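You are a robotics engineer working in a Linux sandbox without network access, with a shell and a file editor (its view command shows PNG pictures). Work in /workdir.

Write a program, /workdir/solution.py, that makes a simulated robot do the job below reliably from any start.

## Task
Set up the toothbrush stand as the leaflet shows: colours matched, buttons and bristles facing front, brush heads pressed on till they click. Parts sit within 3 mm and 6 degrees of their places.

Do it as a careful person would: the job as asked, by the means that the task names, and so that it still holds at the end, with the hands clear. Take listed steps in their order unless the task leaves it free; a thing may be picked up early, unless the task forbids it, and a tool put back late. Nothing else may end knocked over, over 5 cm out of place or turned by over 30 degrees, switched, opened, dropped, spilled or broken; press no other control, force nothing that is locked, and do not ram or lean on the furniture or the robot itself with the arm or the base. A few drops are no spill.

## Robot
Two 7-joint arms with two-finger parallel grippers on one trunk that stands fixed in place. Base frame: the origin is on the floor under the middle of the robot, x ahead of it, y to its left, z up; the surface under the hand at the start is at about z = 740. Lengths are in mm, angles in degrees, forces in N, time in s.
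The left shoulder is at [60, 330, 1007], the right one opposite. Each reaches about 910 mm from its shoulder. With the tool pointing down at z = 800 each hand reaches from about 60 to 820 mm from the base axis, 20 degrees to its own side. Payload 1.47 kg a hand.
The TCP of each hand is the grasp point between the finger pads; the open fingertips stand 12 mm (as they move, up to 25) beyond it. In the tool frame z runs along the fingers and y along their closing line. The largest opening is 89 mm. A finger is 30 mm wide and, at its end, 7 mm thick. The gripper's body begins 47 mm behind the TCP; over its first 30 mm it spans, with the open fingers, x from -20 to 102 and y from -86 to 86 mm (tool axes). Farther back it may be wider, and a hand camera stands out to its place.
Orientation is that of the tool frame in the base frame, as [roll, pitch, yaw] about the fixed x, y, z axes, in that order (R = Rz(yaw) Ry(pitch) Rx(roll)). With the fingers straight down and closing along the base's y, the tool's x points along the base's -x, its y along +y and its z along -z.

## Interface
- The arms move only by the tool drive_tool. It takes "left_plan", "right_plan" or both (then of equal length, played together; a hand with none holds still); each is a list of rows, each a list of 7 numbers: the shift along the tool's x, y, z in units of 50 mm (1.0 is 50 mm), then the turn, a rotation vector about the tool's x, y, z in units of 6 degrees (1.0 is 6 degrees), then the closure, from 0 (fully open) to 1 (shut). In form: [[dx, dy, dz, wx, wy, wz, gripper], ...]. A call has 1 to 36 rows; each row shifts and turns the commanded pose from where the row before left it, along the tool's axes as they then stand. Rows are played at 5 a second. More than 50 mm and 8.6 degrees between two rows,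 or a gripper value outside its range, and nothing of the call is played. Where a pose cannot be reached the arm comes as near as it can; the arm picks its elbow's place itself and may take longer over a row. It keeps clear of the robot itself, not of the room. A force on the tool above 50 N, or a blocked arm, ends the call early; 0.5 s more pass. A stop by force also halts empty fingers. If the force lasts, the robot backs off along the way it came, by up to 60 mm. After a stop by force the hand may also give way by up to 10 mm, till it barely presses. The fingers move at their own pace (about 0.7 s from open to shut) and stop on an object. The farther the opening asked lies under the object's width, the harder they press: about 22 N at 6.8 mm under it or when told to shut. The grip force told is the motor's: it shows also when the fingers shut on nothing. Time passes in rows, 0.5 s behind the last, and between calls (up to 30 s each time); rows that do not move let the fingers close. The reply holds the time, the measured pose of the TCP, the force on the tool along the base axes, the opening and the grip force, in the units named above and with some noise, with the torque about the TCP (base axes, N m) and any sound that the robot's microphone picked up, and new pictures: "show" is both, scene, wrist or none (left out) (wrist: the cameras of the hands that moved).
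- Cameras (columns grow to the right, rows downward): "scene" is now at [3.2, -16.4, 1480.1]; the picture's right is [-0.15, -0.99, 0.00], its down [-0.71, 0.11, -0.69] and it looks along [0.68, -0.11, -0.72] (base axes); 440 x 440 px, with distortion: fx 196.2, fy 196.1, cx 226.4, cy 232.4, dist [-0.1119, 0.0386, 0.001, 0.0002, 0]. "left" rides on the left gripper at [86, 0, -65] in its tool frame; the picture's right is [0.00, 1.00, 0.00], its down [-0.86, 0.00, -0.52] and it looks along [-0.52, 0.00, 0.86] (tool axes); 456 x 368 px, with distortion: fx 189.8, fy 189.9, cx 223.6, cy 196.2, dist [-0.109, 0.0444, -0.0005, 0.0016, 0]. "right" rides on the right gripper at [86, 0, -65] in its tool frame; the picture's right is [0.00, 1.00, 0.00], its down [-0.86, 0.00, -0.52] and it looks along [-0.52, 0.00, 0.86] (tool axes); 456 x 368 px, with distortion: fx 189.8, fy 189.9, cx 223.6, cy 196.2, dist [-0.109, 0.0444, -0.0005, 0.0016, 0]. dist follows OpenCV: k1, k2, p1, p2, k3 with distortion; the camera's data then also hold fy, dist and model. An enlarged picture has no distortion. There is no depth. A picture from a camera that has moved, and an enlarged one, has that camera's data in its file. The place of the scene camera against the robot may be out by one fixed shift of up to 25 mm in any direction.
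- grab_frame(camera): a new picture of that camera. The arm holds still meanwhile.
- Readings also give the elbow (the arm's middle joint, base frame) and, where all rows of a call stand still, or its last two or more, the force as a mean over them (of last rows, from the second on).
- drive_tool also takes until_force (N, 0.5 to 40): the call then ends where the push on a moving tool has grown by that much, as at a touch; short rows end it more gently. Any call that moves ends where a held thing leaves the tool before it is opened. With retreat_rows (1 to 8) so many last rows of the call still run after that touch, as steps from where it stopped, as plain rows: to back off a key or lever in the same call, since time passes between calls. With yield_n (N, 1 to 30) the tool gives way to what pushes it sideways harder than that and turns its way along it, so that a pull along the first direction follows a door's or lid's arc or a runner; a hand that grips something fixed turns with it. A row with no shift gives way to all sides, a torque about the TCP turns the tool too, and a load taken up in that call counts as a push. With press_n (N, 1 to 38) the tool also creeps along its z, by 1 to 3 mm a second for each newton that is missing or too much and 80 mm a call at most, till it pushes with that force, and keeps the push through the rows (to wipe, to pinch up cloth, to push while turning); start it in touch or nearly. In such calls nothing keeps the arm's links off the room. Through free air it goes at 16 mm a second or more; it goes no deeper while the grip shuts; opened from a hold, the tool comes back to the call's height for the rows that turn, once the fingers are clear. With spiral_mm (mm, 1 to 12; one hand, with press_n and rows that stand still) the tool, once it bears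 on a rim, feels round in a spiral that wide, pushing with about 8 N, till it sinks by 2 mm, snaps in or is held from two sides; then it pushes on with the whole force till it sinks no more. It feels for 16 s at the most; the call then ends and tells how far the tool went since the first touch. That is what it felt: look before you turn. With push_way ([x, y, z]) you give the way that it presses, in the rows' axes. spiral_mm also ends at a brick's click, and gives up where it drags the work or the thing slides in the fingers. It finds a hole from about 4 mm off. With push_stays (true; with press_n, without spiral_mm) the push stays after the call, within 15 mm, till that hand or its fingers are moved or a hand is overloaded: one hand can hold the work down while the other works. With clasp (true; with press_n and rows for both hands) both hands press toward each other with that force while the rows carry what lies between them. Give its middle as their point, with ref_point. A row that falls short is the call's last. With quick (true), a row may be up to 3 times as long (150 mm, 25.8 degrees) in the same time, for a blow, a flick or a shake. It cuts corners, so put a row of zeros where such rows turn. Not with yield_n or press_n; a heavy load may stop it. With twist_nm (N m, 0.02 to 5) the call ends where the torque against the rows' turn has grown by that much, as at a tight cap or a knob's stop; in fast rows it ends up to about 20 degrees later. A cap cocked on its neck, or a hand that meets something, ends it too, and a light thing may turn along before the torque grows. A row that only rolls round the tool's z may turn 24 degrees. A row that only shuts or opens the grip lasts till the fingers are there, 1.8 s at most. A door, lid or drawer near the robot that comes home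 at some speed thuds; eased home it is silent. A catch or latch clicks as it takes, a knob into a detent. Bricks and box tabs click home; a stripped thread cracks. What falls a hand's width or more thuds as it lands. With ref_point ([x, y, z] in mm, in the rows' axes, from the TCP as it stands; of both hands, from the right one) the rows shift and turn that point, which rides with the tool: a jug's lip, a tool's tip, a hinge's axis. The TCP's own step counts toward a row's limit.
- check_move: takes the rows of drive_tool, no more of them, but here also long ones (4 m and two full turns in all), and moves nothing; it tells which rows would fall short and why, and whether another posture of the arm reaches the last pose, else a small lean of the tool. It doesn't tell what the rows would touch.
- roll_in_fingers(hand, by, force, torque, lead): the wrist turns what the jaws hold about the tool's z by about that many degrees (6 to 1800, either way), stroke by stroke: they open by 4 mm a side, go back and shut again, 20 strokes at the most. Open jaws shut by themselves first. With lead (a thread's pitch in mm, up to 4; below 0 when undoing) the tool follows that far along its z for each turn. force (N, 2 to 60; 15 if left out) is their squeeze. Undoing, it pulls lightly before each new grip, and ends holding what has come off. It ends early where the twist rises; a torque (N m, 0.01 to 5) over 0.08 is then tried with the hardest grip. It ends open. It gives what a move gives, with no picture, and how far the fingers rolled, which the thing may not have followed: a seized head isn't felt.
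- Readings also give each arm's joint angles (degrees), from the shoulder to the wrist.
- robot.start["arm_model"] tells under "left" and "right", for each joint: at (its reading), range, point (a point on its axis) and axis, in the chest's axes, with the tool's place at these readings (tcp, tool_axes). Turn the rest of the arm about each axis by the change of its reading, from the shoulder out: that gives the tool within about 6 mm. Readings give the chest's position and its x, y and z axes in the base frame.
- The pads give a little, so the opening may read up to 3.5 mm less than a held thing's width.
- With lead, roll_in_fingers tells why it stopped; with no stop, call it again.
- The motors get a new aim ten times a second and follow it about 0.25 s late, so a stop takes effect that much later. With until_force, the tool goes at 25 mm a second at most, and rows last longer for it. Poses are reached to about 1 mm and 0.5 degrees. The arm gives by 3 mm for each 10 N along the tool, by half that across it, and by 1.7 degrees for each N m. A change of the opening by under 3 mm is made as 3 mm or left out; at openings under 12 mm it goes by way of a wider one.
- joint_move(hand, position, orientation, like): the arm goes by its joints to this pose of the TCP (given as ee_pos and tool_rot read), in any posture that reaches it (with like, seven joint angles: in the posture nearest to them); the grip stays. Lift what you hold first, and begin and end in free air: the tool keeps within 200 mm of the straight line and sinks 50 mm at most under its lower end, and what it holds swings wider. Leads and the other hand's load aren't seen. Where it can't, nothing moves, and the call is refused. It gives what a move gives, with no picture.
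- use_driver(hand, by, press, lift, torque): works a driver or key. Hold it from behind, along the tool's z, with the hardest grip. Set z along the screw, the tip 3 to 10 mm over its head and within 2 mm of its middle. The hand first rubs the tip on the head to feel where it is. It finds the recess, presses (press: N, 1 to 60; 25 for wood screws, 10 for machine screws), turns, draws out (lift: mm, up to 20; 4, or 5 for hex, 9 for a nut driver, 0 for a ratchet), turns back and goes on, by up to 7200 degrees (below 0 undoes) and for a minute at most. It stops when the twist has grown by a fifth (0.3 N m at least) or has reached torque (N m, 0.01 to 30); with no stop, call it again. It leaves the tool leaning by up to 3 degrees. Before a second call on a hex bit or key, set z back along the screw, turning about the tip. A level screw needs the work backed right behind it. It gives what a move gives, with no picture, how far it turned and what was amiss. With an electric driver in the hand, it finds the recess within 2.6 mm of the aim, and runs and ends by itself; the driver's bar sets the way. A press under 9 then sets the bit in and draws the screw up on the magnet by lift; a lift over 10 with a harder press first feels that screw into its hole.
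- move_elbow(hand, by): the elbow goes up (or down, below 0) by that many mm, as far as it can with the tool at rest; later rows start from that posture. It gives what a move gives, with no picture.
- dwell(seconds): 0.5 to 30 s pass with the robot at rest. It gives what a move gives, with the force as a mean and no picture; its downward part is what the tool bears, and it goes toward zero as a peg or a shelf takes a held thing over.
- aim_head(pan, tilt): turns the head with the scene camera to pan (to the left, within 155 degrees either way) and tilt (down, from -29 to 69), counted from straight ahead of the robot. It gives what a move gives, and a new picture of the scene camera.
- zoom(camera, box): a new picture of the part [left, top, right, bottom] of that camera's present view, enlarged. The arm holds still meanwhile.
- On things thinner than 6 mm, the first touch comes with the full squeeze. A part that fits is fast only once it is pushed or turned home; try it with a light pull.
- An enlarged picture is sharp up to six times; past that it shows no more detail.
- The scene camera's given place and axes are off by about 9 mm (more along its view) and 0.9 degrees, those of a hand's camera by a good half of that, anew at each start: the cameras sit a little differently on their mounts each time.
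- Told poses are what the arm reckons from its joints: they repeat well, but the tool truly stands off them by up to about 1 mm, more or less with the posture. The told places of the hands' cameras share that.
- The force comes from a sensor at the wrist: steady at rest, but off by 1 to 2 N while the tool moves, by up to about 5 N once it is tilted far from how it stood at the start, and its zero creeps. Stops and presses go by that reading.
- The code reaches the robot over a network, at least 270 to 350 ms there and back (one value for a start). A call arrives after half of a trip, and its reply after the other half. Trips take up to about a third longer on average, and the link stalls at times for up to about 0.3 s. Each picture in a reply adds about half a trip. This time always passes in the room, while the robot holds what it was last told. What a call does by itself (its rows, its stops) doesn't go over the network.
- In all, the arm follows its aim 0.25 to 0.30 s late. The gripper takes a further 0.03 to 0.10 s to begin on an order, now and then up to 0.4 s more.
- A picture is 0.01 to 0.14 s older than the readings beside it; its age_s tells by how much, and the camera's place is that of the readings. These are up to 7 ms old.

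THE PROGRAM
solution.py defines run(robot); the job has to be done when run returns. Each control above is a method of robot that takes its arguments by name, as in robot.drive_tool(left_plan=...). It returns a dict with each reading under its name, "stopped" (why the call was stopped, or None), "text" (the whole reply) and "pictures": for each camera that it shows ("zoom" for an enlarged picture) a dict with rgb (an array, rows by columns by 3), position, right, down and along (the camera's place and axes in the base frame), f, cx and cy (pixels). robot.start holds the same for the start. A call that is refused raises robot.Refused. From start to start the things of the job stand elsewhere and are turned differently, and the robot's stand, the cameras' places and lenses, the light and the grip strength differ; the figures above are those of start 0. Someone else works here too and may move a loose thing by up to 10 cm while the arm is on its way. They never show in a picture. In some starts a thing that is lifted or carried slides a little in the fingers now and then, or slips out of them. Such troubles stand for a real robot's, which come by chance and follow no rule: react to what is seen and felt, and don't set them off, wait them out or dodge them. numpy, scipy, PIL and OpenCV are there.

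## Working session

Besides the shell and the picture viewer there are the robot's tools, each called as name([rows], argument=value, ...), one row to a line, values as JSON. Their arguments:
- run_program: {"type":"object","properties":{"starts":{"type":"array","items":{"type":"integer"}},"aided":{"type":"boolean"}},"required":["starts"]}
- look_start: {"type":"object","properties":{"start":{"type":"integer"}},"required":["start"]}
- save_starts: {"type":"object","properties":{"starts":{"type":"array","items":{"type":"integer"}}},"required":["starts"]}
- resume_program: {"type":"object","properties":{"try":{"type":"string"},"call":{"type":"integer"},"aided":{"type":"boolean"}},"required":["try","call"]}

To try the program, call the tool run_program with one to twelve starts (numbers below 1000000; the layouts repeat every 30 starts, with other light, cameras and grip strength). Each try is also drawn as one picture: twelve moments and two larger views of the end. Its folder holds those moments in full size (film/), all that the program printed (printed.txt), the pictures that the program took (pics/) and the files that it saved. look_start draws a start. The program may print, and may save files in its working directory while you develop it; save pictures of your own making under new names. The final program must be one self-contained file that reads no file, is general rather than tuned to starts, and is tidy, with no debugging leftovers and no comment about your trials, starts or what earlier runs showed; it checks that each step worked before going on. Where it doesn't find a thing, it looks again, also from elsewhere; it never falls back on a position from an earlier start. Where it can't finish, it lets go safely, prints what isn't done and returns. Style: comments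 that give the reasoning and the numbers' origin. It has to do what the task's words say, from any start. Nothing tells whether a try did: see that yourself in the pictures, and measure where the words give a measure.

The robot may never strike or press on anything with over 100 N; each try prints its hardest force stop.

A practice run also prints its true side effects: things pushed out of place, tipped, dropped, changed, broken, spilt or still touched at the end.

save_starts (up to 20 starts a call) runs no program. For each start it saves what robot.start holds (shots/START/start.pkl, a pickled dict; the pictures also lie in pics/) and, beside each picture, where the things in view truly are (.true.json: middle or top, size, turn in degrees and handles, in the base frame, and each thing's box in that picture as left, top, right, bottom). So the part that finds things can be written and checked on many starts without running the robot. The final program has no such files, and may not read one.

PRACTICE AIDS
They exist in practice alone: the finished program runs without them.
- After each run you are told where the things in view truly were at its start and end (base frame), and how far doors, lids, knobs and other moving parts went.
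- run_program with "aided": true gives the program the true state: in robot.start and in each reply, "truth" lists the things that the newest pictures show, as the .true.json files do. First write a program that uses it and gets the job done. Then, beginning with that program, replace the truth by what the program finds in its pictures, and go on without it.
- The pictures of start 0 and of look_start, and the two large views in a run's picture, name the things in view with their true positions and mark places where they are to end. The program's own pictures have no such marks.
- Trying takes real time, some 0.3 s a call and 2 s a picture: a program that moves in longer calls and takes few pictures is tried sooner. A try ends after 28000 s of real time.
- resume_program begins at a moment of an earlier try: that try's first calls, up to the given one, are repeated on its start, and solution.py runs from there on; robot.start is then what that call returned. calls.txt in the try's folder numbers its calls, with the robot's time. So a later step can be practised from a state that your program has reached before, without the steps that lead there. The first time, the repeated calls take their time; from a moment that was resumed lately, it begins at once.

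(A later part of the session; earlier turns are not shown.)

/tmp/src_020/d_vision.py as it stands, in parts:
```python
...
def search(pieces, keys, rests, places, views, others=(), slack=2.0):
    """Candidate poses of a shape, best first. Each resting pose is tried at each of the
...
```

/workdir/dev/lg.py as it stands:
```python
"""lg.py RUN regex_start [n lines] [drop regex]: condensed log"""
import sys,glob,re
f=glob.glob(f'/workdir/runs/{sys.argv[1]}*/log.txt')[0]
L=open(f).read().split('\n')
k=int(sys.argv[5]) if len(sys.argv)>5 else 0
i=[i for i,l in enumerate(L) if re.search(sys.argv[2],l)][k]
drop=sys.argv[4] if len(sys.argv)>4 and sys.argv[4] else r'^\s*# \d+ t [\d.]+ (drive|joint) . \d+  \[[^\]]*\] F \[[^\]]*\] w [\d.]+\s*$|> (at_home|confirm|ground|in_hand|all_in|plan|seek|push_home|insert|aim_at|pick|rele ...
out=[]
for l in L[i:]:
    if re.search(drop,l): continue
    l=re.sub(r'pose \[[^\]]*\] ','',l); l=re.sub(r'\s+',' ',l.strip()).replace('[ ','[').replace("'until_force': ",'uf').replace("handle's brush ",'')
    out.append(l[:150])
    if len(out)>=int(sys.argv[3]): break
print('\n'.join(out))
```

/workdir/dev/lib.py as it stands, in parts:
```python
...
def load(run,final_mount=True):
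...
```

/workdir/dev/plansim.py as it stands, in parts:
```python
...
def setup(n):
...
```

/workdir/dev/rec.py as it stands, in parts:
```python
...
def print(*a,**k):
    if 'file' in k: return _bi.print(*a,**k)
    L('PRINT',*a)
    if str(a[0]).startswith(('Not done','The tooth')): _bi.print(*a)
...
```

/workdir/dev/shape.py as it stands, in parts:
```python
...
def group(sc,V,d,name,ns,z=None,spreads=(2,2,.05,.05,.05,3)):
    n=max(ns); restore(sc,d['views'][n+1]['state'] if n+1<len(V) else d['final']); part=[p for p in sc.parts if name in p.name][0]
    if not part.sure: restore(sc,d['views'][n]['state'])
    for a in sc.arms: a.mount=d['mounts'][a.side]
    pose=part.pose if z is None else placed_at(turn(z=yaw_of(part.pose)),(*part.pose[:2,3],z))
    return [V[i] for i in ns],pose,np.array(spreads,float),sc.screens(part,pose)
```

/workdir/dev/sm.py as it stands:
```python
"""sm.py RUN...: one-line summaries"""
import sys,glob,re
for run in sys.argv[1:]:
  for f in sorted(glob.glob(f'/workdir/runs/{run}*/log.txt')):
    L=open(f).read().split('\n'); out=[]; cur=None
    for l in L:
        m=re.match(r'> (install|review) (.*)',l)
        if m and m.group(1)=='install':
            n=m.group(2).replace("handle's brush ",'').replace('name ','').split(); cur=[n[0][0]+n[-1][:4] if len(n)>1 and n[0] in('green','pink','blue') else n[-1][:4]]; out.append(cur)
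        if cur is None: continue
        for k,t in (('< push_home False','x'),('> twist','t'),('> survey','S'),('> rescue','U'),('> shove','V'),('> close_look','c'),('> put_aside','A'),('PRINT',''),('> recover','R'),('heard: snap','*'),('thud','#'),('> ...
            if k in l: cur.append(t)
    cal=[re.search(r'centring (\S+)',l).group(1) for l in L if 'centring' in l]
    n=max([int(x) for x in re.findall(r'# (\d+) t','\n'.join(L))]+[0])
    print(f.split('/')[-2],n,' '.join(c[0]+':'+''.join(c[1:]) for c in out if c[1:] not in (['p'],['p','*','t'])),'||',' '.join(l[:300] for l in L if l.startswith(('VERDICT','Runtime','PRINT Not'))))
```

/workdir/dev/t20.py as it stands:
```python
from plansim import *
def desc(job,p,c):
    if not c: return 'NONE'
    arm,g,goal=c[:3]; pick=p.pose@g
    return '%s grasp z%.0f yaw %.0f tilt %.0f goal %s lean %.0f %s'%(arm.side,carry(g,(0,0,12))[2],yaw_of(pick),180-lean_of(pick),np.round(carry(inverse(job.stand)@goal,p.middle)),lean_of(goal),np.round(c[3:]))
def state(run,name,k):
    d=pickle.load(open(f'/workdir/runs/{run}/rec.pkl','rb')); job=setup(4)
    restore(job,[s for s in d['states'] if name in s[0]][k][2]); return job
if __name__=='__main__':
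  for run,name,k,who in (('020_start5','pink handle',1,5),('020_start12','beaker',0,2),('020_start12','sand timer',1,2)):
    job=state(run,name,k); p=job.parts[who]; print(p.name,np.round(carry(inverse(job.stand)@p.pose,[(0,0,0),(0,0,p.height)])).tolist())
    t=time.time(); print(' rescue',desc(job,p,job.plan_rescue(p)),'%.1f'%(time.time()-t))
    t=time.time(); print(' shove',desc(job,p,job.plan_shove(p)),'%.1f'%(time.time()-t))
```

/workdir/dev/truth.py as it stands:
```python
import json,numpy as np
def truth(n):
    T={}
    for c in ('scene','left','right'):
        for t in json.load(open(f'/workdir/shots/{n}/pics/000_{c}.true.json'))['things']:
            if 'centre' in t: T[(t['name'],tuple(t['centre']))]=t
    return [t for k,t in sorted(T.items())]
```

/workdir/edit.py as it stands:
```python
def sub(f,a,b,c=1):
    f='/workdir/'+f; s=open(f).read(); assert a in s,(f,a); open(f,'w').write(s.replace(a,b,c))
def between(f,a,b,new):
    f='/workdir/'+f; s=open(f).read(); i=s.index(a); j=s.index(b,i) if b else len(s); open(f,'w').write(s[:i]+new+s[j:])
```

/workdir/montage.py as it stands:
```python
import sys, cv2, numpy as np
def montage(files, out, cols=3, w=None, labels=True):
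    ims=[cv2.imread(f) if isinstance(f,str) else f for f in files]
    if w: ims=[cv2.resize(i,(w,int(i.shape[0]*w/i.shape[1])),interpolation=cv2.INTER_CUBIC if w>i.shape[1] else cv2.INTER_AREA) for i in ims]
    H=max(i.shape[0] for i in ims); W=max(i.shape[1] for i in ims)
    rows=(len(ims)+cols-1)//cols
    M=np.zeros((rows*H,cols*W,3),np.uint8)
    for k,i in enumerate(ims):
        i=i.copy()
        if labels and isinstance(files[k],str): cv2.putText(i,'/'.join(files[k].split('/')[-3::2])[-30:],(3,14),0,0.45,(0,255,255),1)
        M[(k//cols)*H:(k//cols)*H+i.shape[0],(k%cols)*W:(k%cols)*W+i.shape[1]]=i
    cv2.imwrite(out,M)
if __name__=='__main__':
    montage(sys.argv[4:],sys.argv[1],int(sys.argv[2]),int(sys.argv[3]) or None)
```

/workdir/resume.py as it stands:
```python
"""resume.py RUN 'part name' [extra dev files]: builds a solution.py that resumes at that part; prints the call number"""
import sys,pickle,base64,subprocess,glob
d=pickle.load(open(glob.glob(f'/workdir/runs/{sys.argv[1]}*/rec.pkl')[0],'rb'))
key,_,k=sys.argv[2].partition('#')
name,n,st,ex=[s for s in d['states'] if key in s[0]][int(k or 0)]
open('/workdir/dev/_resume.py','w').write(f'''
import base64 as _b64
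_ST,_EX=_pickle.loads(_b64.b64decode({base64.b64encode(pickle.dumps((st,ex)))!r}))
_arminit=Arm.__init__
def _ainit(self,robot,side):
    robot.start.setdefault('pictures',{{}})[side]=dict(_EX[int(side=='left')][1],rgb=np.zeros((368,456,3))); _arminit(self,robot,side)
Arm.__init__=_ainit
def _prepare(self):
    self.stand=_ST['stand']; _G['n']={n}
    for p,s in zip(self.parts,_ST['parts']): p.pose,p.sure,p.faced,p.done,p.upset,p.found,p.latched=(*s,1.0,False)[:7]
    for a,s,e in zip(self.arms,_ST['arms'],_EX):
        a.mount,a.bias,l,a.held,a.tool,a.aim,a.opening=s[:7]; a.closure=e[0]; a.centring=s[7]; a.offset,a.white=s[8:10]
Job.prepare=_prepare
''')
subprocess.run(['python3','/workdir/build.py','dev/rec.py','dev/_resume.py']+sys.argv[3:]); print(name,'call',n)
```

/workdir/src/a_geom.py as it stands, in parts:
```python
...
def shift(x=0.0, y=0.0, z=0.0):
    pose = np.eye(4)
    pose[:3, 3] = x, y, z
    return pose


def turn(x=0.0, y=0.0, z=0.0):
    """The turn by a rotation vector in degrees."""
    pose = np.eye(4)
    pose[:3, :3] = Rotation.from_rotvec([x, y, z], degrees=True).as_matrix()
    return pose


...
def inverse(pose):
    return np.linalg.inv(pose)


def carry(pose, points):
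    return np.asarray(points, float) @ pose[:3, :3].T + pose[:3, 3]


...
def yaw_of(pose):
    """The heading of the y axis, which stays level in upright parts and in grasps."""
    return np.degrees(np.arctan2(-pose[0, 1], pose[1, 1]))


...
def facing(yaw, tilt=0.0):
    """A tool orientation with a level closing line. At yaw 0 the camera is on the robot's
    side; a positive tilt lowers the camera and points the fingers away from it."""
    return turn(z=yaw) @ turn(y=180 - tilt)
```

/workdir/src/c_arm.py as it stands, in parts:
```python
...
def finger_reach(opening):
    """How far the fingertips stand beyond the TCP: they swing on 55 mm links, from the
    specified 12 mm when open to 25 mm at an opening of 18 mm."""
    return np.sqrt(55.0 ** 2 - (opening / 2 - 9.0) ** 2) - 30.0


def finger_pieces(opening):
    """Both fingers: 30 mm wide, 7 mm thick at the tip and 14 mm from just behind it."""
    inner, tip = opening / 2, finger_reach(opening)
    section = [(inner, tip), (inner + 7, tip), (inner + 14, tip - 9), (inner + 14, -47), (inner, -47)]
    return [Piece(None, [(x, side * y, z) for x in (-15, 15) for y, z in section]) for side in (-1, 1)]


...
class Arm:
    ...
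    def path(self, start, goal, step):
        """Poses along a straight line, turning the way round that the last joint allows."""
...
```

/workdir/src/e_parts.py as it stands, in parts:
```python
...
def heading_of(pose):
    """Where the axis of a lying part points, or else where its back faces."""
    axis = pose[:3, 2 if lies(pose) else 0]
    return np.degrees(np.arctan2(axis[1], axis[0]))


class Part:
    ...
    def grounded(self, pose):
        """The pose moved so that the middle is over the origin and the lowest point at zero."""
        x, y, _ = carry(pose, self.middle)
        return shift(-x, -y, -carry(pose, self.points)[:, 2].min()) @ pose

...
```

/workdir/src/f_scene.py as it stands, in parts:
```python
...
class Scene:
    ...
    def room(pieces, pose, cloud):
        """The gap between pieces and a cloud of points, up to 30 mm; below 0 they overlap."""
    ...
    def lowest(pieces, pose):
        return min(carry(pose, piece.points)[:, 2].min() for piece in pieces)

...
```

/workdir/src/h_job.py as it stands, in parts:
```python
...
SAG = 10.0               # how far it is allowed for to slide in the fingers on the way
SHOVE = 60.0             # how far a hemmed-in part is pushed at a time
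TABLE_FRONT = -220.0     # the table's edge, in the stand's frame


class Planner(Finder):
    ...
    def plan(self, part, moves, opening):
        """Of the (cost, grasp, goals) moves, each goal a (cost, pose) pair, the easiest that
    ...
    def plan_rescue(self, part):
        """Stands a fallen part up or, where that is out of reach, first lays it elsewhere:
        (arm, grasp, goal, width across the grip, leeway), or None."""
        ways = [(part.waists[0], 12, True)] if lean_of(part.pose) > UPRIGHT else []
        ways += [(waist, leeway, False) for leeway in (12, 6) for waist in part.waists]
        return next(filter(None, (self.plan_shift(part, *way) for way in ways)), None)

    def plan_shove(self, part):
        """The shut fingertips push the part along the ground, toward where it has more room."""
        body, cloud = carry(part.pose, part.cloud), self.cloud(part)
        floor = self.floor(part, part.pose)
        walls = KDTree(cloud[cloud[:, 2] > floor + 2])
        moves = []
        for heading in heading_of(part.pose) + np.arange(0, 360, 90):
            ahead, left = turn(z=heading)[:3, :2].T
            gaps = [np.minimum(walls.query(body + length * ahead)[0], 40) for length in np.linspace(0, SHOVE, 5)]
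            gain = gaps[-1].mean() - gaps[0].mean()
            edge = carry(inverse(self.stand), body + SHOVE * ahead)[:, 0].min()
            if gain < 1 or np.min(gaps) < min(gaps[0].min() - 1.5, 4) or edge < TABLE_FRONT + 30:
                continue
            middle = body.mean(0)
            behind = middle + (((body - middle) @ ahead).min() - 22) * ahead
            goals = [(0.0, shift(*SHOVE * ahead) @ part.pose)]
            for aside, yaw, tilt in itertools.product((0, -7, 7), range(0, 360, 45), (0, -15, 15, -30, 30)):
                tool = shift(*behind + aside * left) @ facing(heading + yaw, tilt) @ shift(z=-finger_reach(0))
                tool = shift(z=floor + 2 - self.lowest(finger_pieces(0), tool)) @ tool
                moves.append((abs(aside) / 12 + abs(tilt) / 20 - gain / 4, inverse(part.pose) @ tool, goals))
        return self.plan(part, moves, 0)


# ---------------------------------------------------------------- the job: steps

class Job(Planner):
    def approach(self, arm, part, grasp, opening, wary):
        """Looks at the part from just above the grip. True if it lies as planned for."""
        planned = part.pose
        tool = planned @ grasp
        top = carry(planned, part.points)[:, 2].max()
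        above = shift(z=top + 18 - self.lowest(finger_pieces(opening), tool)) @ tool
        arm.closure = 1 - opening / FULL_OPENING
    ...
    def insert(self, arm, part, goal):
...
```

```bash
cd /workdir; cat > /tmp/e.py <<'E'
import sys; sys.path.insert(0,'/workdir')
from edit import sub,between
between('src/h_job.py','    def plan_shove','# ---------------------------------------------------------------- the job: steps','''    def plan_shove(self, part):
        """The shut fingertips push the part along the ground, toward where it has more room."""
        body, cloud = carry(part.pose, part.cloud), self.cloud(part)
        floor, middle = self.floor(part, part.pose), body.mean(0)
        cloud = cloud[cloud[:, 2] > floor + 2]
        walls = KDTree(cloud)

        def freedom(step):
            return np.minimum(walls.query(body + step)[0], 40).mean()

        moves = []
        for heading in [*yaw_of(self.stand) + np.arange(0, 360, 45), *heading_of(part.pose) + np.array([0, 180])]:
            ahead, left = turn(z=heading)[:3, :2].T
            goals = []
            for step in np.outer(np.arange(5, 71, 5), ahead):
                if (self.room(part.pieces, shift(*step) @ part.pose, cloud) < -2.5
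                        or carry(inverse(self.stand), body + step)[:, 0].min() < TABLE_FRONT + 30):
                    break
                goals.append(((freedom(0) - freedom(step)) / 4, shift(*step) @ part.pose))
            goals = [goal for goal in goals[:3:-3] if goal[0] < 0]
            along, across = (body - middle) @ ahead, (body - middle) @ left
            for aside in (0, -8, 8, across[along.argmin()]) if goals else ():
                behind = middle + aside * left + (along[np.abs(across - aside) < 15].min() - 22) * ahead
                for yaw, tilt in itertools.product(range(0, 360, 45), (0, -15, 15, -30, 30)):
                    tool = shift(*behind) @ facing(heading + yaw, tilt) @ shift(z=-finger_reach(0))
                    tool = shift(z=floor + 2 - self.lowest(finger_pieces(0), tool)) @ tool
                    if self.room(finger_pieces(0), tool, body) > 1:
                        moves.append((min(abs(aside), 20) / 12 + abs(tilt) / 20, inverse(part.pose) @ tool, goals))
        return self.plan(part, moves, 0)


''')
sub('src/h_job.py','''SHOVE = 60.0             # how far a hemmed-in part is pushed at a time
''','')
E
python3 /tmp/e.py; cd dev; export OMP_NUM_THREADS=1; python3 t20.py;  timeout 550 python3 t22.py 1 45 | grep -E 'STUCK|shove'
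```

```text
pink handle [[76.0, 130.0, -27.0], [-78.0, 131.0, -27.0]]
 rescue NONE 1.5
 shove left grasp z169 yaw 45 tilt 0 goal [ 28. 159. -27.] lean 90 [] 2.7
sand timer [[13.0, 1.0, 11.0], [99.0, -0.0, 12.0]]
 rescue right grasp z70 yaw -1 tilt 0 goal [-105.  -50.  -29.] lean 90 [24. 12.] 0.7
 shove left grasp z108 yaw 0 tilt 0 goal [-14.   0.  12.] lean 90 [] 10.9
sand timer [[85.0, 34.0, 11.0], [-1.0, 39.0, 12.0]]
 rescue NONE 2.0
 shove NONE 8.7
pink handle left [[-22, 139], [131, 123]] ['shove', 'STUCK'] 13s
s brush head left [[-37, 139], [33, 123]] ['shove', 'lay'] 5s
paste tube front [[-47, 103], [-85, -15]] ['shove', 'lay'] 4s
s brush head left [[21, 125], [-50, 117]] ['shove', 'turn'] 5s
en name ring left [[61, 124], [61, 124]] ['shove', 'home'] 22s
pink hood front [[-41, 85], [-48, 61]] ['shove', 'lay'] 14s
beaker front [[-57, -28], [-80, -99]] ['shove', 'turn'] 4s
pink handle left [[118, 126], [-34, 150]] ['shove', 'STUCK'] 7s
paste tube right [[22, -144], [145, -128]] ['shove', 'lay'] 5s
green hood left [[19, 139], [-1, 124]] ['shove', 'turn'] 8s
s brush head left [[7, 140], [-45, 91]] ['shove', 'turn'] 8s
green hood left [[-44, 139], [-24, 125]] ['shove', 'lay'] 5s
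sand timer right [[60, -127], [-26, -127]] ['shove', 'turn'] 7s
beaker front [[-49, -139], [-86, -74]] ['shove', 'turn'] 2s
green hood left [[27, 125], [3, 125]] ['shove', 'turn'] 11s
ue name ring left [[74, 125], [74, 125]] ['shove', 'home'] 20s
nk name ring left [[20, 125], [20, 125]] ['shove', 'home'] 19s
s brush head top [[73, -104], [1, -96]] ['shove', 'lay'] 16s
pink handle left [[99, 136], [-54, 128]] ['shove', 'lay'] 5s
blue hood left [[-30, 139], [-9, 124]] ['shove', 'lay'] 9s
blue hood top [[25, -35], [33, -11]] ['STUCK'] 6s
green handle front [[-72, -10], [-37, 140]] ['shove', 'turn'] 5s
nk name ring top [[79, 52], [79, 52]] ['STUCK'] 15s
en name ring left [[60, 127], [60, 127]] ['shove', 'home'] 15s
```

```bash
cd /workdir; cat > /tmp/e.py <<'E'
import sys; sys.path.insert(0,'/workdir')
from edit import sub,between
sub('src/h_job.py','''        moves = []
        for heading in [*yaw_of''','''        def can_slide(step):
            """Not into anything, not toward the table's edge and not over a tray's rim."""
            before, after = (carry(inverse(self.stand), points) for points in (body, body + step))
            reach = np.abs(before[:, 1])
            return (self.room(part.pieces, shift(*step) @ part.pose, cloud) > -2.5
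                    and after[:, 0].min() > TABLE_FRONT + 30
                    and (reach.mean() > TRAY_EDGE or np.abs(after[:, 1]).max() < max(reach.max() + 2, TRAY_EDGE)))

        moves = []
        for heading in [*yaw_of''')
between('src/h_job.py','''            goals = []
            for step in np.outer''','''            along, across =''','''            steps = list(itertools.takewhile(can_slide, np.outer(np.arange(5, 71, 5), ahead)))
            goals = [(loss / 4, shift(*step) @ part.pose) for step in steps[:3:-3]
                     for loss in [freedom(0) - freedom(step)] if loss < 0]
''')
sub('src/h_job.py','min(abs(aside), 20) / 12','abs(aside) / 8')
sub('src/h_job.py','''TABLE_FRONT = -220.0     # the table's edge, in the stand's frame
''','''TABLE_FRONT = -220.0     # the table's edge, in the stand's frame
TRAY_EDGE = 155.0        # the trays begin this far to either side
''')
E
python3 /tmp/e.py; cd dev; export OMP_NUM_THREADS=1; python3 t20.py;  timeout 550 python3 t22.py 1 45 | grep -E 'STUCK|shove.*shove'; cd ..; python3 resume.py 020_start5 'pink handle#1'; ls runs/020_start5/; sed -n '195,204p' runs/020_start5/calls.txt | cut -c1-150
```

```text
pink handle [[76.0, 130.0, -27.0], [-78.0, 131.0, -27.0]]
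 rescue NONE 1.6
 shove left grasp z-22 yaw -90 tilt 15 goal [-71. 130. -27.] lean 90 [] 1.4
sand timer [[13.0, 1.0, 11.0], [99.0, -0.0, 12.0]]
 rescue right grasp z70 yaw -1 tilt 0 goal [-105.  -50.  -29.] lean 90 [24. 12.] 0.7
 shove left grasp z108 yaw 0 tilt 0 goal [-14.   0.  12.] lean 90 [] 9.5
sand timer [[85.0, 34.0, 11.0], [-1.0, 39.0, 12.0]]
 rescue NONE 2.0
 shove NONE 8.8
pink handle left [[-22, 139], [131, 123]] ['shove', 'STUCK'] 5s
pink hood front [[-41, 85], [-48, 61]] ['shove', 'shove', 'turn'] 12s
pink handle left [[118, 126], [-34, 150]] ['shove', 'STUCK'] 4s
paste tube right [[22, -144], [145, -128]] ['STUCK'] 1s
blue hood top [[25, -35], [33, -11]] ['STUCK'] 6s
nk name ring top [[79, 52], [79, 52]] ['STUCK'] 13s
pink handle call 259
calls.txt
film
film.png
log.txt
pics
printed.txt
rec.pkl
solution.py
195 372.2 s zoom
196 377.6 s check_move
197 379.4 s drive_tool
198 379.8 s zoom
199 380.3 s check_move
200 386.3 s drive_tool
201 386.6 s zoom
202 392.5 s drive_tool
203 394.0 s drive_tool
204 395.3 s drive_tool
```

```bash
cd /workdir/dev; export OMP_NUM_THREADS=1; cat > t23.py <<'E'
from t20 import *
for n,k,a,b in ((3,5,(-22,139),(131,123)),(3,5,(118,126),(-34,150)),(0,5,(-22,139),(131,123)),(0,5,(118,126),(-34,150)),(0,1,(22,-144),(145,-128))):
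    job=setup(n)
    for q in job.parts[:k]: q.pose=job.stand@q.home; q.done=True
    p=job.parts[k]; a,b=np.array(a),np.array(b); yaw=np.degrees(np.arctan2(*(b-a)[::-1]))
    p.pose=shift(*carry(job.stand,(*(a+b)/2,-41)))@p.grounded(turn(z=yaw)@turn(y=90-p.rests[0][1]))
    print(n,p.name,job.stand[:2,3])
    for i in range(3):
        c=job.plan_rescue(p)
        if c: print('  rescue',desc(job,p,c)); break
        c=job.plan_shove(p); print('  shove',desc(job,p,c))
        if not c: break
        p.pose=c[2]
E
python3 t23.py
```

```text
3 pink handle [426.4 114.4]
  shove left grasp z-23 yaw -90 tilt 0 goal [ 90. 131. -28.] lean 90 []
  shove NONE
3 pink handle [426.4 114.4]
  shove left grasp z174 yaw -90 tilt 0 goal [ 67. 138. -28.] lean 90 []
  shove NONE
0 pink handle [576.4 -35.6]
  shove left grasp z-23 yaw 90 tilt 0 goal [ 90. 131. -28.] lean 90 []
  shove NONE
0 pink handle [576.4 -35.6]
  shove left grasp z177 yaw 180 tilt 15 goal [ 67. 138. -28.] lean 90 []
  shove NONE
0 paste tube [576.4 -35.6]
  shove NONE
```

resume_program(try="020_start5", call=259, aided=true)

```text
start 5: the program ran to its end; ended at 1733 s after 592 calls; force stops 0; side effects: none; picture: runs/021_start5/film.png
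truly, at the start (base frame, mm): toothbrush handle middle [615.0, 355.0, 821.0], turned -115.0 degrees; name ring middle [415.0, 275.0, 754.0], turned -90.0 degrees; bristle hood middle [478.0, 395.0, 756.0], turned 113.0 degrees; toothbrush handle middle [615.0, 275.0, 821.0], turned -75.0 degrees; name ring middle [415.0, 435.0, 754.0], turned -90.0 degrees; bristle hood middle [477.0, 275.0, 756.0], turned -90.0 degrees; toothbrush handle middle [615.0, 435.0, 821.0], turned -60.0 degrees; name ring middle [415.0, 355.0, 754.0], turned -90.0 degrees; bristle hood middle [477.0, 435.0, 756.0], turned -90.0 degrees; drip pan middle [424.0, -234.0, 751.0], turned -83.0 degrees; mint paste tube middle [564.0, -137.0, 806.0], turned -83.0 degrees; sand timer middle [503.0, -211.0, 787.0], turned 98.0 degrees; rinsing beaker middle [558.0, -270.0, 782.0], turned 96.0 degrees; click-on brush head middle [543.0, 435.0, 780.0], turned -90.0 degrees; click-on brush head middle [543.0, 355.0, 780.0], turned -90.0 degrees; click-on brush head middle [543.0, 275.0, 780.0], turned -90.0 degrees
truly, at the end (base frame, mm): toothbrush handle middle [526.0, 137.0, 840.0], turned -90.0 degrees; name ring middle [526.0, 137.0, 896.0], turned -106.0 degrees; bristle hood middle [522.0, 136.0, 961.0], turned 91.0 degrees; toothbrush handle middle [526.0, 65.0, 840.0], turned -90.0 degrees; name ring middle [526.0, 65.0, 895.0], turned -134.0 degrees; bristle hood middle [521.0, 65.0, 960.0], turned -90.0 degrees; toothbrush handle middle [526.0, -7.0, 840.0], turned -90.0 degrees; name ring middle [526.0, -7.0, 896.0], turned -135.0 degrees; bristle hood middle [522.0, -7.0, 961.0], turned -90.0 degrees; drip pan middle [516.0, 66.0, 753.0], turned -90.0 degrees; mint paste tube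 middle [590.0, 151.0, 826.0], turned -81.0 degrees; sand timer middle [591.0, 91.0, 806.0], turned 134.0 degrees; rinsing beaker middle [590.0, 11.0, 819.0], turned 123.0 degrees; click-on brush head middle [524.0, 137.0, 934.0], turned -90.0 degrees; click-on brush head middle [524.0, 65.0, 934.0], turned -90.0 degrees; click-on brush head middle [524.0, -7.0, 934.0], turned -91.0 degrees
RuntimeError('too many calls')
```

```bash
cd /workdir/dev; export OMP_NUM_THREADS=1; python3 sm.py 021; python3 lg.py 021 'install pink handle' 75 '> (at_home|confirm|ground|in_hand|all_in|plan|seek|push_home|insert|aim_at|pick|release|approach)|< (ground|all_in|approach True|plan|pick|aim_at|push_home True|seek None.*f0.00|survey|find|close_look)|fit|^\s*view' | cut -c1-135; tail -30 ../runs/021_start5/log.txt | cut -c1-170 | head -12
```

```text
021_start5 850 phand:UVRScUVRcUVRcUVRcUVRcUVRcUVRScUVRcUVRScUVRcUVRcUVRcUVRcUVRcUVRcUpUpcp ghood:pxxxxxxxx || RuntimeError: too many calls VERDICT paste tube [ 0. -0.  0.] yaw 9 tilt 0
> install pink handle
> rescue pink handle
> shove pink handle
# 262 t 506.1 drive l 24 [623.6 212.3 813.5] F [-0.1 -0.1 0.6] w 0.0
< confirm False yaw 179.6 f0.00 mine-true [1.31 -0.5 0.4 ] dyaw -179.4 tilt 90
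< approach RAISED Setback('it is no longer where it was')
< shove RAISED Setback('it is no longer where it was')
< rescue RAISED Setback('it is no longer where it was')
PRINT pink handle: it is no longer where it was
> recover
# 264 t 509.3 drive l 9 [623.4 212.3 945. ] F [-0.5 0.1 -0.5] w 0.0
> find pink handle
> survey 20.00 129.87 0
# 266 t 517.8 drive l 36 [531.5 189.1 1014.4] F [-0.7 0.1 0. ] w 0.0
# 269 t 522.4 drive l 14 [552.3 180.2 1014.1] F [-0.4 0.1 0. ] w 0.0
# 272 t 527.1 drive l 14 [561. 200.8 1014.2] F [-0.5 0.3 -0.3] w 0.0
< confirm True yaw 0.0 f0.80 mine-true [0.93 -0.7 -1.74] dyaw 0.0 tilt 0
< confirm True yaw -2.4 f0.88 mine-true [1.47 -0.66 0.22] dyaw -2.4 tilt 0
< confirm True yaw -1.9 f0.88 mine-true [1.39 -0.85 -0.4 ] dyaw -1.9 tilt 0
< seek None yaw 179.6 f0.63 mine-true [1.62 -0.66 0.58] dyaw -179.4 tilt 90 cpu 1.2
> close_look pink handle
# 275 t 531.9 drive l 7 [549.4 195.4 904.9] F [-0.5 0.1 -0.1] w 0.0
# 278 t 538.6 drive l 25 [502.1 189.1 905. ] F [-0.3 -0.1 -0.3] w 0.0
< seek None yaw 179.6 f0.72 mine-true [1.27 -0.28 0.57] dyaw -179.4 tilt 90 cpu 1.2
< seek None yaw 179.6 f0.72 mine-true [1.27 -0.28 0.57] dyaw -179.4 tilt 90 cpu 4.0
< confirm True yaw 179.6 f0.71 mine-true [1.25 -0.28 0.54] dyaw -179.4 tilt 90
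> rescue pink handle
> shove pink handle
# 282 t 557.6 drive l 36 [624.8 212.3 880.3] F [-0.4 -0.1 -0.2] w 0.0
# 283 t 558.9 drive l 2 [623.9 212.1 813.8] F [-0.9 0.1 0.3] w 0.0
< confirm True yaw -178.2 f0.64 mine-true [1.7 2.05 2.08] dyaw -177.2 tilt 90
< approach False
# 286 t 561.3 drive l 2 [623.7 217. 809.5] F [-0.6 0.1 0.1] w 0.0
# 287 t 563.8 drive l 8 {uf4} [623.4 216.8 777.8] F [-0.8 0.1 0.4] w 0.0
# 288 t 566.7 drive l 24 {uf3} [599.2 215.5 776.7] F [-3.5 0.6 4.8] w 0.0 stopped in row 10
> recover
# 289 t 570.0 drive l 12 [600.1 216.3 944.3] F [-0.4 0.4 0.2] w 0.0
< rescue None cpu 4.4
> close_look pink handle
# 291 t 574.1 drive l 14 [526.3 198.6 905.3] F [-0.5 0.4 -0.1] w 0.0
# 294 t 581.8 drive l 25 [478.5 197.5 904.5] F [-0.5 -0.1 0.3] w 0.0
< seek None yaw -178.9 f0.67 mine-true [1.18 -0.46 1.06] dyaw -179.9 tilt 90
< seek None yaw -178.9 f0.67 mine-true [1.18 -0.46 1.06] dyaw -179.9 tilt 90 cpu 2.6
< confirm True yaw -178.9 f0.67 mine-true [1.19 -0.46 1.04] dyaw -179.9 tilt 90
> rescue pink handle
> shove pink handle
# 298 t 596.2 drive l 22 [614.4 215.8 813.9] F [-0.3 0.7 0. ] w 0.0
< confirm True yaw -178.8 f0.60 mine-true [1.38 0.01 0.77] dyaw -179.8 tilt 90
# 301 t 598.4 drive l 1 [613.5 216.9 809. ] F [-0.6 0.6 0. ] w 0.0
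# 302 t 601.4 drive l 10 {uf4} [614.4 216.6 772.4] F [-0.2 -0.8 1.2] w 0.0
# 303 t 602.8 drive l 24 {uf3} [611.3 216.3 771. ] F [-1.2 -1.6 0.8] w 0.0 stopped in row 3
> recover
# 304 t 606.9 drive l 12 [612.1 216.7 945.2] F [-0.3 0.3 0.1] w 0.0
< rescue None cpu 4.5
> close_look pink handle
# 306 t 612.3 drive l 21 [536.6 194.7 904.4] F [-0.6 0.5 0.6] w 0.0
# 309 t 619.2 drive l 25 [490.4 186.6 904.7] F [-0.3 0.2 -0.2] w 0.0
< seek None yaw -178.9 f0.67 mine-true [1.11 -0.54 1.35] dyaw -179.9 tilt 90 cpu 1.2
< seek None yaw -178.9 f0.67 mine-true [1.11 -0.54 1.35] dyaw -179.9 tilt 90 cpu 4.0
< confirm True yaw -178.9 f0.66 mine-true [1.08 -0.54 1.29] dyaw -179.9 tilt 90
> rescue pink handle
> shove pink handle
# 313 t 638.0 drive l 36 [614.5 213.9 945.4] F [-0.4 0.4 0.2] w 0.0
# 314 t 639.8 drive l 4 [614.6 213.6 815.9] F [0.2 0.1 0.3] w 0.0
< confirm True yaw -175.3 f0.64 mine-true [2.01 2.59 2.26] dyaw -176.3 tilt 90
< approach False
# 317 t 642.1 drive l 2 [613.6 218.2 809.8] F [-0.6 0.2 0.2] w 0.0
# 318 t 644.5 drive l 8 {uf4} [613.2 217.7 778.8] F [-0.9 0.3 1.6] w 0.0
# 319 t 646.0 drive l 14 {uf3} [610.8 218.6 779.1] F [-1.1 0.1 0.8] w 0.0 stopped in row 3
> recover
# 320 t 649.3 drive l 12 [612.6 219. 944.3] F [-0.6 0.1 -0.1] w 0.0
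< rescue None cpu 4.2
> close_look pink handle
# 322 t 653.7 drive l 14 [538.3 199.6 907.2] F [-0.3 0. 0. ] w 0.0
# 325 t 660.5 drive l 25 [490.1 195.9 907.2] F [-0.1 -0.1 -0.2] w 0.0
    job.review(part)
    ~~~~~~~~~~^^^^^^
  File "solution.py", line 1963, in new
    try: out=old(self,*a,**k)
             ~~~^^^^^^^^^^^^^
  File "solution.py", line 1859, in review
    if not self.attempt(part.name, self.check, part) or (covered and not self.is_seated(part)):
           ~~~~~~~~~~~~^^^^^^^^^^^^^^^^^^^^^^^^^^^^^
  File "solution.py", line 1810, in attempt
    action(*arguments)
    ~~~~~~^^^^^^^^^^^^
  File "solution.py", line 1963, in new
```

```bash
cd /workdir/dev; export OMP_NUM_THREADS=1; python3 - <<'E'
from lib import *
d=pickle.load(open('/workdir/runs/021_start5/rec.pkl','rb')); last=None
for n,r in enumerate(d['views']):
    t=[x for x in r['truth'] if 'tube' in x['name']]
    if t and t[0]['yaw']!=last: last=t[0]['yaw']; print(n,r['call'],last)
E
grep -E "uf|until_force|rescue|shove " ../runs/021_start5/log.txt | grep -E '#' | sed -n 1,40p | cut -c1-130 | sed "s/'until_force'//"; python3 lg.py 021 'install green hood' 60 2>/dev/null | grep -vE 'push_home|view' | cut -c1-120
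```

```text
0 263 -89.0
52 502 -81.0
      # 287 t 563.8 drive l 8 {: 4} [623.4 216.8 777.8] F [-0.8  0.1  0.4] w 0.0  
      # 288 t 566.7 drive l 24 {: 3} [599.2 215.5 776.7] F [-3.5  0.6  4.8] w 0.0 stopped in row 10  
      # 302 t 601.4 drive l 10 {: 4} [614.4 216.6 772.4] F [-0.2 -0.8  1.2] w 0.0  
      # 303 t 602.8 drive l 24 {: 3} [611.3 216.3 771. ] F [-1.2 -1.6  0.8] w 0.0 stopped in row 3  
      # 318 t 644.5 drive l 8 {: 4} [613.2 217.7 778.8] F [-0.9  0.3  1.6] w 0.0  
      # 319 t 646.0 drive l 14 {: 3} [610.8 218.6 779.1] F [-1.1  0.1  0.8] w 0.0 stopped in row 3  
      # 333 t 679.8 drive l 10 {: 4} [614.4 216.4 772.2] F [-0.1 -0.2  0.8] w 0.0  
      # 334 t 681.4 drive l 24 {: 3} [607.6 216.4 772.1] F [-0.6 -0.6  0.1] w 0.0 stopped in row 4  
      # 349 t 722.2 drive l 9 {: 4} [612.5 221.4 779.2] F [-0.3  0.2  0.4] w 0.0 stopped in row 9  
      # 350 t 724.0 drive l 14 {: 3} [605.8 220.1 779.2] F [-2.4  0.4  3.8] w 0.0 stopped in row 4  
      # 385 t 808.1 drive l 9 {: 4} [613.5 217.2 778.9] F [-0.5  0.1  0.4] w 0.0 stopped in row 9  
      # 386 t 809.7 drive l 14 {: 3} [609.4 217.2 779. ] F [-0.3  0.1  0.5] w 0.0 stopped in row 4  
      # 421 t 895.0 drive l 9 {: 4} [612.6 223.8 779.3] F [-0.2 -0.1  0.4] w 0.0 stopped in row 9  
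      # 435 t 929.7 drive l 10 {: 4} [613.1 217.  770.6] F [-0.4 -0.3  0.1] w 0.0  
      # 436 t 931.2 drive l 24 {: 3} [609.6 217.5 771. ] F [-0.8  0.2  0.3] w 0.0 stopped in row 3  
      # 451 t 972.4 drive l 9 {: 4} [613.3 217.3 777.2] F [-0.6 -2.1  2.8] w 0.0  
      # 452 t 973.9 drive l 14 {: 3} [610.6 216.9 775.5] F [-2.  -2.2  1.9] w 0.0 stopped in row 3  
      # 466 t 1009.2 drive l 11 {: 4} [613.9 217.  770.1] F [-0.3 -2.   0.7] w 0.0 stopped in row 11  
      # 467 t 1010.6 drive l 24 {: 3} [611.8 217.5 770.7] F [-1.3 -1.2  1. ] w 0.0 stopped in row 3  
      # 482 t 1051.9 drive l 9 {: 4} [613.  218.5 776.3] F [-0.7 -2.3  3.7] w 0.0  
      # 483 t 1053.4 drive l 14 {: 3} [609.7 217.8 774.7] F [-1.3 -1.8  1.1] w 0.0 stopped in row 3  
      # 497 t 1088.0 drive l 10 {: 4} [613.8 217.1 769.7] F [-0.3  0.   0.1] w 0.0  
      # 498 t 1090.9 drive l 24 {: 3} [589.2 216.7 770. ] F [-0.7 -0.1  0.1] w 0.0 stopped in row 11  
      # 512 t 1124.7 drive l 9 {: 4} [473.6 193.9 769.4] F [-0.5 -0.2  0.4] w 37.9  
      # 517 t 1135.7 drive l 4 {: 4} [371.7  25.7 777.6] F [-0.2  0.4 -1.2] w 25.7  
      # 518 t 1138.4 drive l 16 {: 2.5} [371.7  26.1 771. ] F [ 0.1  0.3 -0.6] w 25.7 stopped in row 9  
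      # 529 t 1159.9 drive r 11 {: 4} [396.7  15.6 769.2] F [1.1 0.2 1.3] w 37.9  
      # 534 t 1170.6 drive r 4 {: 4} [421.5   1.9 818.6] F [ 1.8  1.2 -1.4] w 26.9  
      # 535 t 1172.9 drive r 36 {: 2.5} [421.5   1.7 814. ] F [ 2.   1.2 -0.9] w 26.9 stopped in row 7  
    # 558 t 1223.6 drive r 19 {: 4} [419.1  20.9 856.7] F [0.3 0.6 0.3] w 40.1  
      # 566 t 1242.1 drive r 23 {: 4.0} [526.7  64.7 879.8] F [0.3 0.4 0.7] w 25.7 stopped in row 23  
    # 583 t 1266.3 drive l 5 {: 4} [413.7 436.8 776.1] F [-0.7  0.  -0.2] w 33.6  
      # 591 t 1285.3 drive l 29 {: 3.0} [526.   65.1 922.2] F [-0.1  0.   0.5] w 17.3 stopped in row 24  
      # 592 t 1287.9 drive l 8 {: 3.0} [526.5  64.9 917.8] F [-0.4  0.4  0.4] w 17.3 stopped in row 8  
    # 607 t 1312.1 drive l 5 {: 4} [415.6 275.9 775.6] F [-0.2 -0.1  0.4] w 33.6  
      # 615 t 1330.1 drive l 29 {: 3.0} [526.8 136.3 917.5] F [0.  0.3 0.5] w 17.3 stopped in row 29  
    # 633 t 1364.5 drive l 10 {: 4} [542.1 276.7 817.2] F [-0.4 -0.4  0.1] w 24.7  
      # 641 t 1381.0 drive l 24 {: 3.0} [522.8  -7.3 984. ] F [-0.5  0.2  0.5] w 10.8 stopped in row 12  
      # 642 t 1382.8 drive l 16 {: 3.0} [523.3  -6.8 983.9] F [-0.3 -0.3  0.3] w 10.8 stopped in row 5  
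        # 643 t 1389.9 drive l 35 {: 14} [523.4  -7.5 971.6] F [-0.4 -0.2  0.8] w 10.8 stopped in row 31  heard: snap
> install green hood
< at_home False off seat [-38.14 443.72 -203.51 -0.01 -0.17 179.33] | off home [-44.32 442.55 -205.54 0. -0. 179.97]
fit [2.67 -1.72 0.71 -0. 0. 0.23] 0.97
< confirm True yaw -179.7 f0.97 mine-true [0.36 -0.68 -0.05] dyaw -179.7 tilt 0
# 714 t 1516.7 drive l 6 {uf4} [474.4 438. 782.2] F [0. 0.1 0.3] w 30.0
fit [0.1 -0.19 0.44 -0.09 -0.04 -0.01] 0.89
< in_hand True held [0.44 0.13 37.71 127.38 127.04 -0.17] mine-true [1.02 -1.19 0.24] dyaw 179.8 tilt 0
fit [0.48 2.03 0.04 -0.02 -0.01 -0.06] 0.96
# 722 t 1532.8 drive l 27 {uf3.0} [522.1 -4.4 1007.8] F [-0.4 0.3 1. ] w 18.7 stopped in row 5
fit [0.04 -0.71 -0.2 -1.63 -0.01 -0. ] 0.90
< in_hand True held [-0.27 0.17 37.91 126.55 126.22 1.62] mine-true [0.73 -0.91 0.18] dyaw -179.3 tilt 1
fit [0.18 -0.09 0.01 -0.01 0.01 0. ] 0.96
# 728 t 1539.8 drive l 26 {uf3.0} [523.6 -4.4 1007.6] F [-0.7 -0.1 0.9] w 18.7 stopped in row 5
# 733 t 1546.3 drive l 26 {uf3.0} [521.4 -3.7 1007.5] F [-0.2 0.2 0.8] w 18.7 stopped in row 5
# 738 t 1552.8 drive l 27 {uf3.0} [522.7 -3.4 1007.7] F [-0.4 -0.2 0.4] w 18.7 stopped in row 6
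# 743 t 1559.0 drive l 27 {uf3.0} [522.2 -4.7 1007.7] F [-0.1 -0.2 0.9] w 18.7 stopped in row 4
fit [0.05 0.18 -0.03 -0.03 -0.01 0. ] 0.88
< in_hand True held [-0.09 0.22 37.95 126.53 126.19 1.64] mine-true [1.42 -0.77 -0.17] dyaw -179.3 tilt 2
fit [-0.14 -0.39 0.01 -0.01 -0.01 -0.04] 0.95
# 749 t 1566.0 drive l 27 {uf3.0} [523.9 -4.5 1007.6] F [-0.4 -0.1 0.7] w 18.7 stopped in row 5
# 754 t 1572.3 drive l 27 {uf3.0} [520.3 -4.5 1008. ] F [-0.2 -0.1 0.9] w 18.7 stopped in row 4
# 759 t 1578.6 drive l 27 {uf3.0} [522.3 -3.2 1007.6] F [-0.3 0.4 1. ] w 18.7 stopped in row 5
# 760 t 1580.4 drive l 26 {uf3.0} [521.9 -3.7 1007.6] F [0.2 0.1 0.9] w 18.7 stopped in row 4
# 765 t 1590.7 drive l 27 {uf3.0} [522.1 -5.9 986.3] F [-0.5 -0.1 0.2] w 18.7 stopped in row 25
# 766 t 1592.4 drive l 4 {uf3.0} [521.8 -6. 986.3] F [-0.4 0.1 0.7] w 18.7 stopped in row 4
fit [-0.43 0.71 -0.31 -0.01 0.03 0.81] 0.97
< confirm True yaw -178.4 f0.97 mine-true [0.64 -0.32 -1.67] dyaw -178.4 tilt 1
< at_home True off seat [0.44 -0.71 -0.32 0.03 0.26 -179.06] | off home [-0.24 0.57 -1.47 0.04 0.02 -178.51]
< install True cpu 1.2
> check pink handle
fit [-0.07 -0.03 -0.24 0. -0.02 -0.13] 0.97
< confirm True yaw -0.3 f0.97 mine-true [0.64 -0.91 -0.24] dyaw -0.3 tilt 0
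fit [-0.07 -0.03 -0.25 0. -0.02 -0.01] 0.97
< confirm True yaw -0.3 f0.97 mine-true [0.64 -0.91 -0.25] dyaw -0.3 tilt 0
< at_home True off seat [-0.07 -0.03 -0.25 0. -0.02 -0.33] | off home [-0.07 -0.03 -0.25 0. -0.02 -0.33]
< at_home True off seat [-0.61 -0.22 0.12 -0.07 -0.01 0.38] | off home [-0.74 -0.24 -0.12 -0.06 -0.04 0.05]
> install pink hood
< at_home False off seat [-43.76 211.52 -205.04 0.08 0.03 -1.88] | off home [-44.58 211.06 -205.43 0.01 -0. -1.83]
fit [-1.55 0.83 0.56 -0. 0. 2.04] 1.00
< confirm True yaw 0.3 f1.00 mine-true [0.44 -1.01 -0.07] dyaw 0.3 tilt 0
# 782 t 1616.0 drive l 6 {uf4} [476. 277.9 782.2] F [-0.4 0.2 0.2] w 29.5
```

```bash
cd /workdir/dev; cat > hs.py <<'E'
"""hs.py KIND RUN...: tries per insertion"""
import sys,glob,re
import numpy as np
np.set_printoptions(precision=1,suppress=True,linewidth=200)
vec=lambda s:np.array([float(x) for x in s.split()])
kind=sys.argv[1]; n=0; first=0
for run in sys.argv[2:]:
  for f in sorted(glob.glob(f'/workdir/runs/{run}*/log.txt')):
    on=False
    for l in open(f):
        if '> insert' in l: on=kind in l; T=[]; fits=[]; held=None; last=None; inh=False; errs=[]
        if not on: continue
        if '> in_hand' in l: inh=True
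        m=re.search(r'< in_hand \w+ held \[([^\]]*)\] mine-true \[([^\]]*)\]',l)
        if '< in_hand' in l: inh=False
        if m and held is None: held=vec(m.group(1))
        m=re.search(r'fit \[([^\]]*)\]',l)
        if m and not inh: fits.append(vec(m.group(1))[:2])
        m=re.search(r'until_force.*?\} \[([^\]]*)\]',l)
        if m: last=vec(m.group(1))
        if '< push_home' in l:
            T.append(last)
            if 'True' in l:
                n+=1; first+=len(T)==1; on=False
                if len(T)>1: print(f.split('/')[-2],len(T),'held',held[[0,2,3,4,5]].round() if held is not None else '','hostfit',fits[0],'success-first',(T[-1]-T[0])[:2])
print(first,'of',n,'at the first try')
E
python3 hs.py hood 019 020 021;  python3 hs.py ring 019 020 021; python3 hs.py head 019 020 021; for k in handle tube timer beaker pan; do python3 hs.py $k 020 021 | tail -1; done
```

```text
019_start11 2 held [   0.   37. -180.    0.    0.] hostfit [0.2 0.2] success-first [1.5 0.9]
019_start11 2 held [  -1.   38.    0. -180.    0.] hostfit [0.2 0. ] success-first [0.6 0.6]
019_start6 2 held [ -0.  38. 180.  -0.   1.] hostfit [0.2 0.1] success-first [0.5 1. ]
019_start9 2 held [ -1.  38.  -0. 180.   0.] hostfit [-0.1  0. ] success-first [ 2.  -0.2]
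019_start9 2 held [ -0.  38.  -0. 180.   0.] hostfit [ 0.1 -0. ] success-first [ 1.7 -0.3]
020_start1 2 held [  -0.   38. -180.    0.   -0.] hostfit [ 0.  -0.1] success-first [ 1.6 -0.3]
020_start1 2 held [ -0.  38.   0. 180.  -0.] hostfit [ 0.2 -0.3] success-first [0.7 0.2]
020_start1 2 held [  2.  36.  -0. 180.   0.] hostfit [-0.  -0.3] success-first [ 1.3 -1.1]
020_start10 5 held [ -6.  38. 178.  -0.  25.] hostfit [0.2 0.2] success-first [-0.3 -0.4]
020_start10 2 held [  -1.   39. -180.    0.   -0.] hostfit [-0.1 -0.2] success-first [ 1.2 -0.3]
020_start12 2 held [  -0.   38.   -0. -180.   -0.] hostfit [0.1 0.2] success-first [0.9 0.3]
020_start12 5 held [  0.  38.   0. 180.   0.] hostfit [-0.1 -0.1] success-first [ 0.4 -0.2]
020_start14 2 held [ -0.  38. 180.  -0.  -0.] hostfit [ 0.6 -0.3] success-first [0.3 0.5]
020_start14 2 held [   0.   38. -180.    0.    0.] hostfit [0.3 0.1] success-first [1.4 0.3]
020_start2 2 held [  0.  37. 180.   0.   0.] hostfit [0. 0.] success-first [0.8 0.1]
020_start3 2 held [  -0.   38. -180.    0.    0.] hostfit [ 0.  -0.1] success-first [ 0.2 -0.5]
020_start5 2 held [  0.  37. 180.   0.   0.] hostfit [0.3 0.1] success-first [0.6 0.1]
020_start5 2 held [   0.   38. -127.  127.   -0.] hostfit [-0.3  0.8] success-first [ 1.1 -0.5]
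021_start5 9 held [  0.  38. 127. 127.  -0.] hostfit [0.5 2. ] success-first [-0.3 -1.6]
33 of 52 at the first try
019_start10 2 held [   0.   24. -180.   -0.  -13.] hostfit [ 0.6 -0.7] success-first [-0.4  0.9]
019_start11 3 held [  -1.   23. -180.    1.   -0.] hostfit [ 0.6 -0.7] success-first [-0.1  0.2]
019_start13 6 held [   1.   26. -165.  -44.   35.] hostfit [-0.1 -0.3] success-first [1.6 0.6]
020_start1 4 held [  -1.   26. -124.  124.   -6.] hostfit [-0.8  0.2] success-first [-0.5  1. ]
020_start10 2 held [   1.   23. -179.    0.  -13.] hostfit [ 1.2 -0.1] success-first [-1.3  0.7]
020_start10 2 held [   0.   24.  127. -127.    0.] hostfit [ 0.3 -0.3] success-first [1.4 0. ]
020_start12 3 held [  0.  27. 180.  -0.  -0.] hostfit [ 0.3 -1.6] success-first [-0.8  0.3]
020_start14 3 held [ -0.  25. 127. 127.   0.] hostfit [1.3 0.4] success-first [-1.7 -0.2]
50 of 58 at the first try
56 of 56 at the first try
46 of 46 at the first try
9 of 9 at the first try
7 of 7 at the first try
8 of 8 at the first try
6 of 8 at the first try
```

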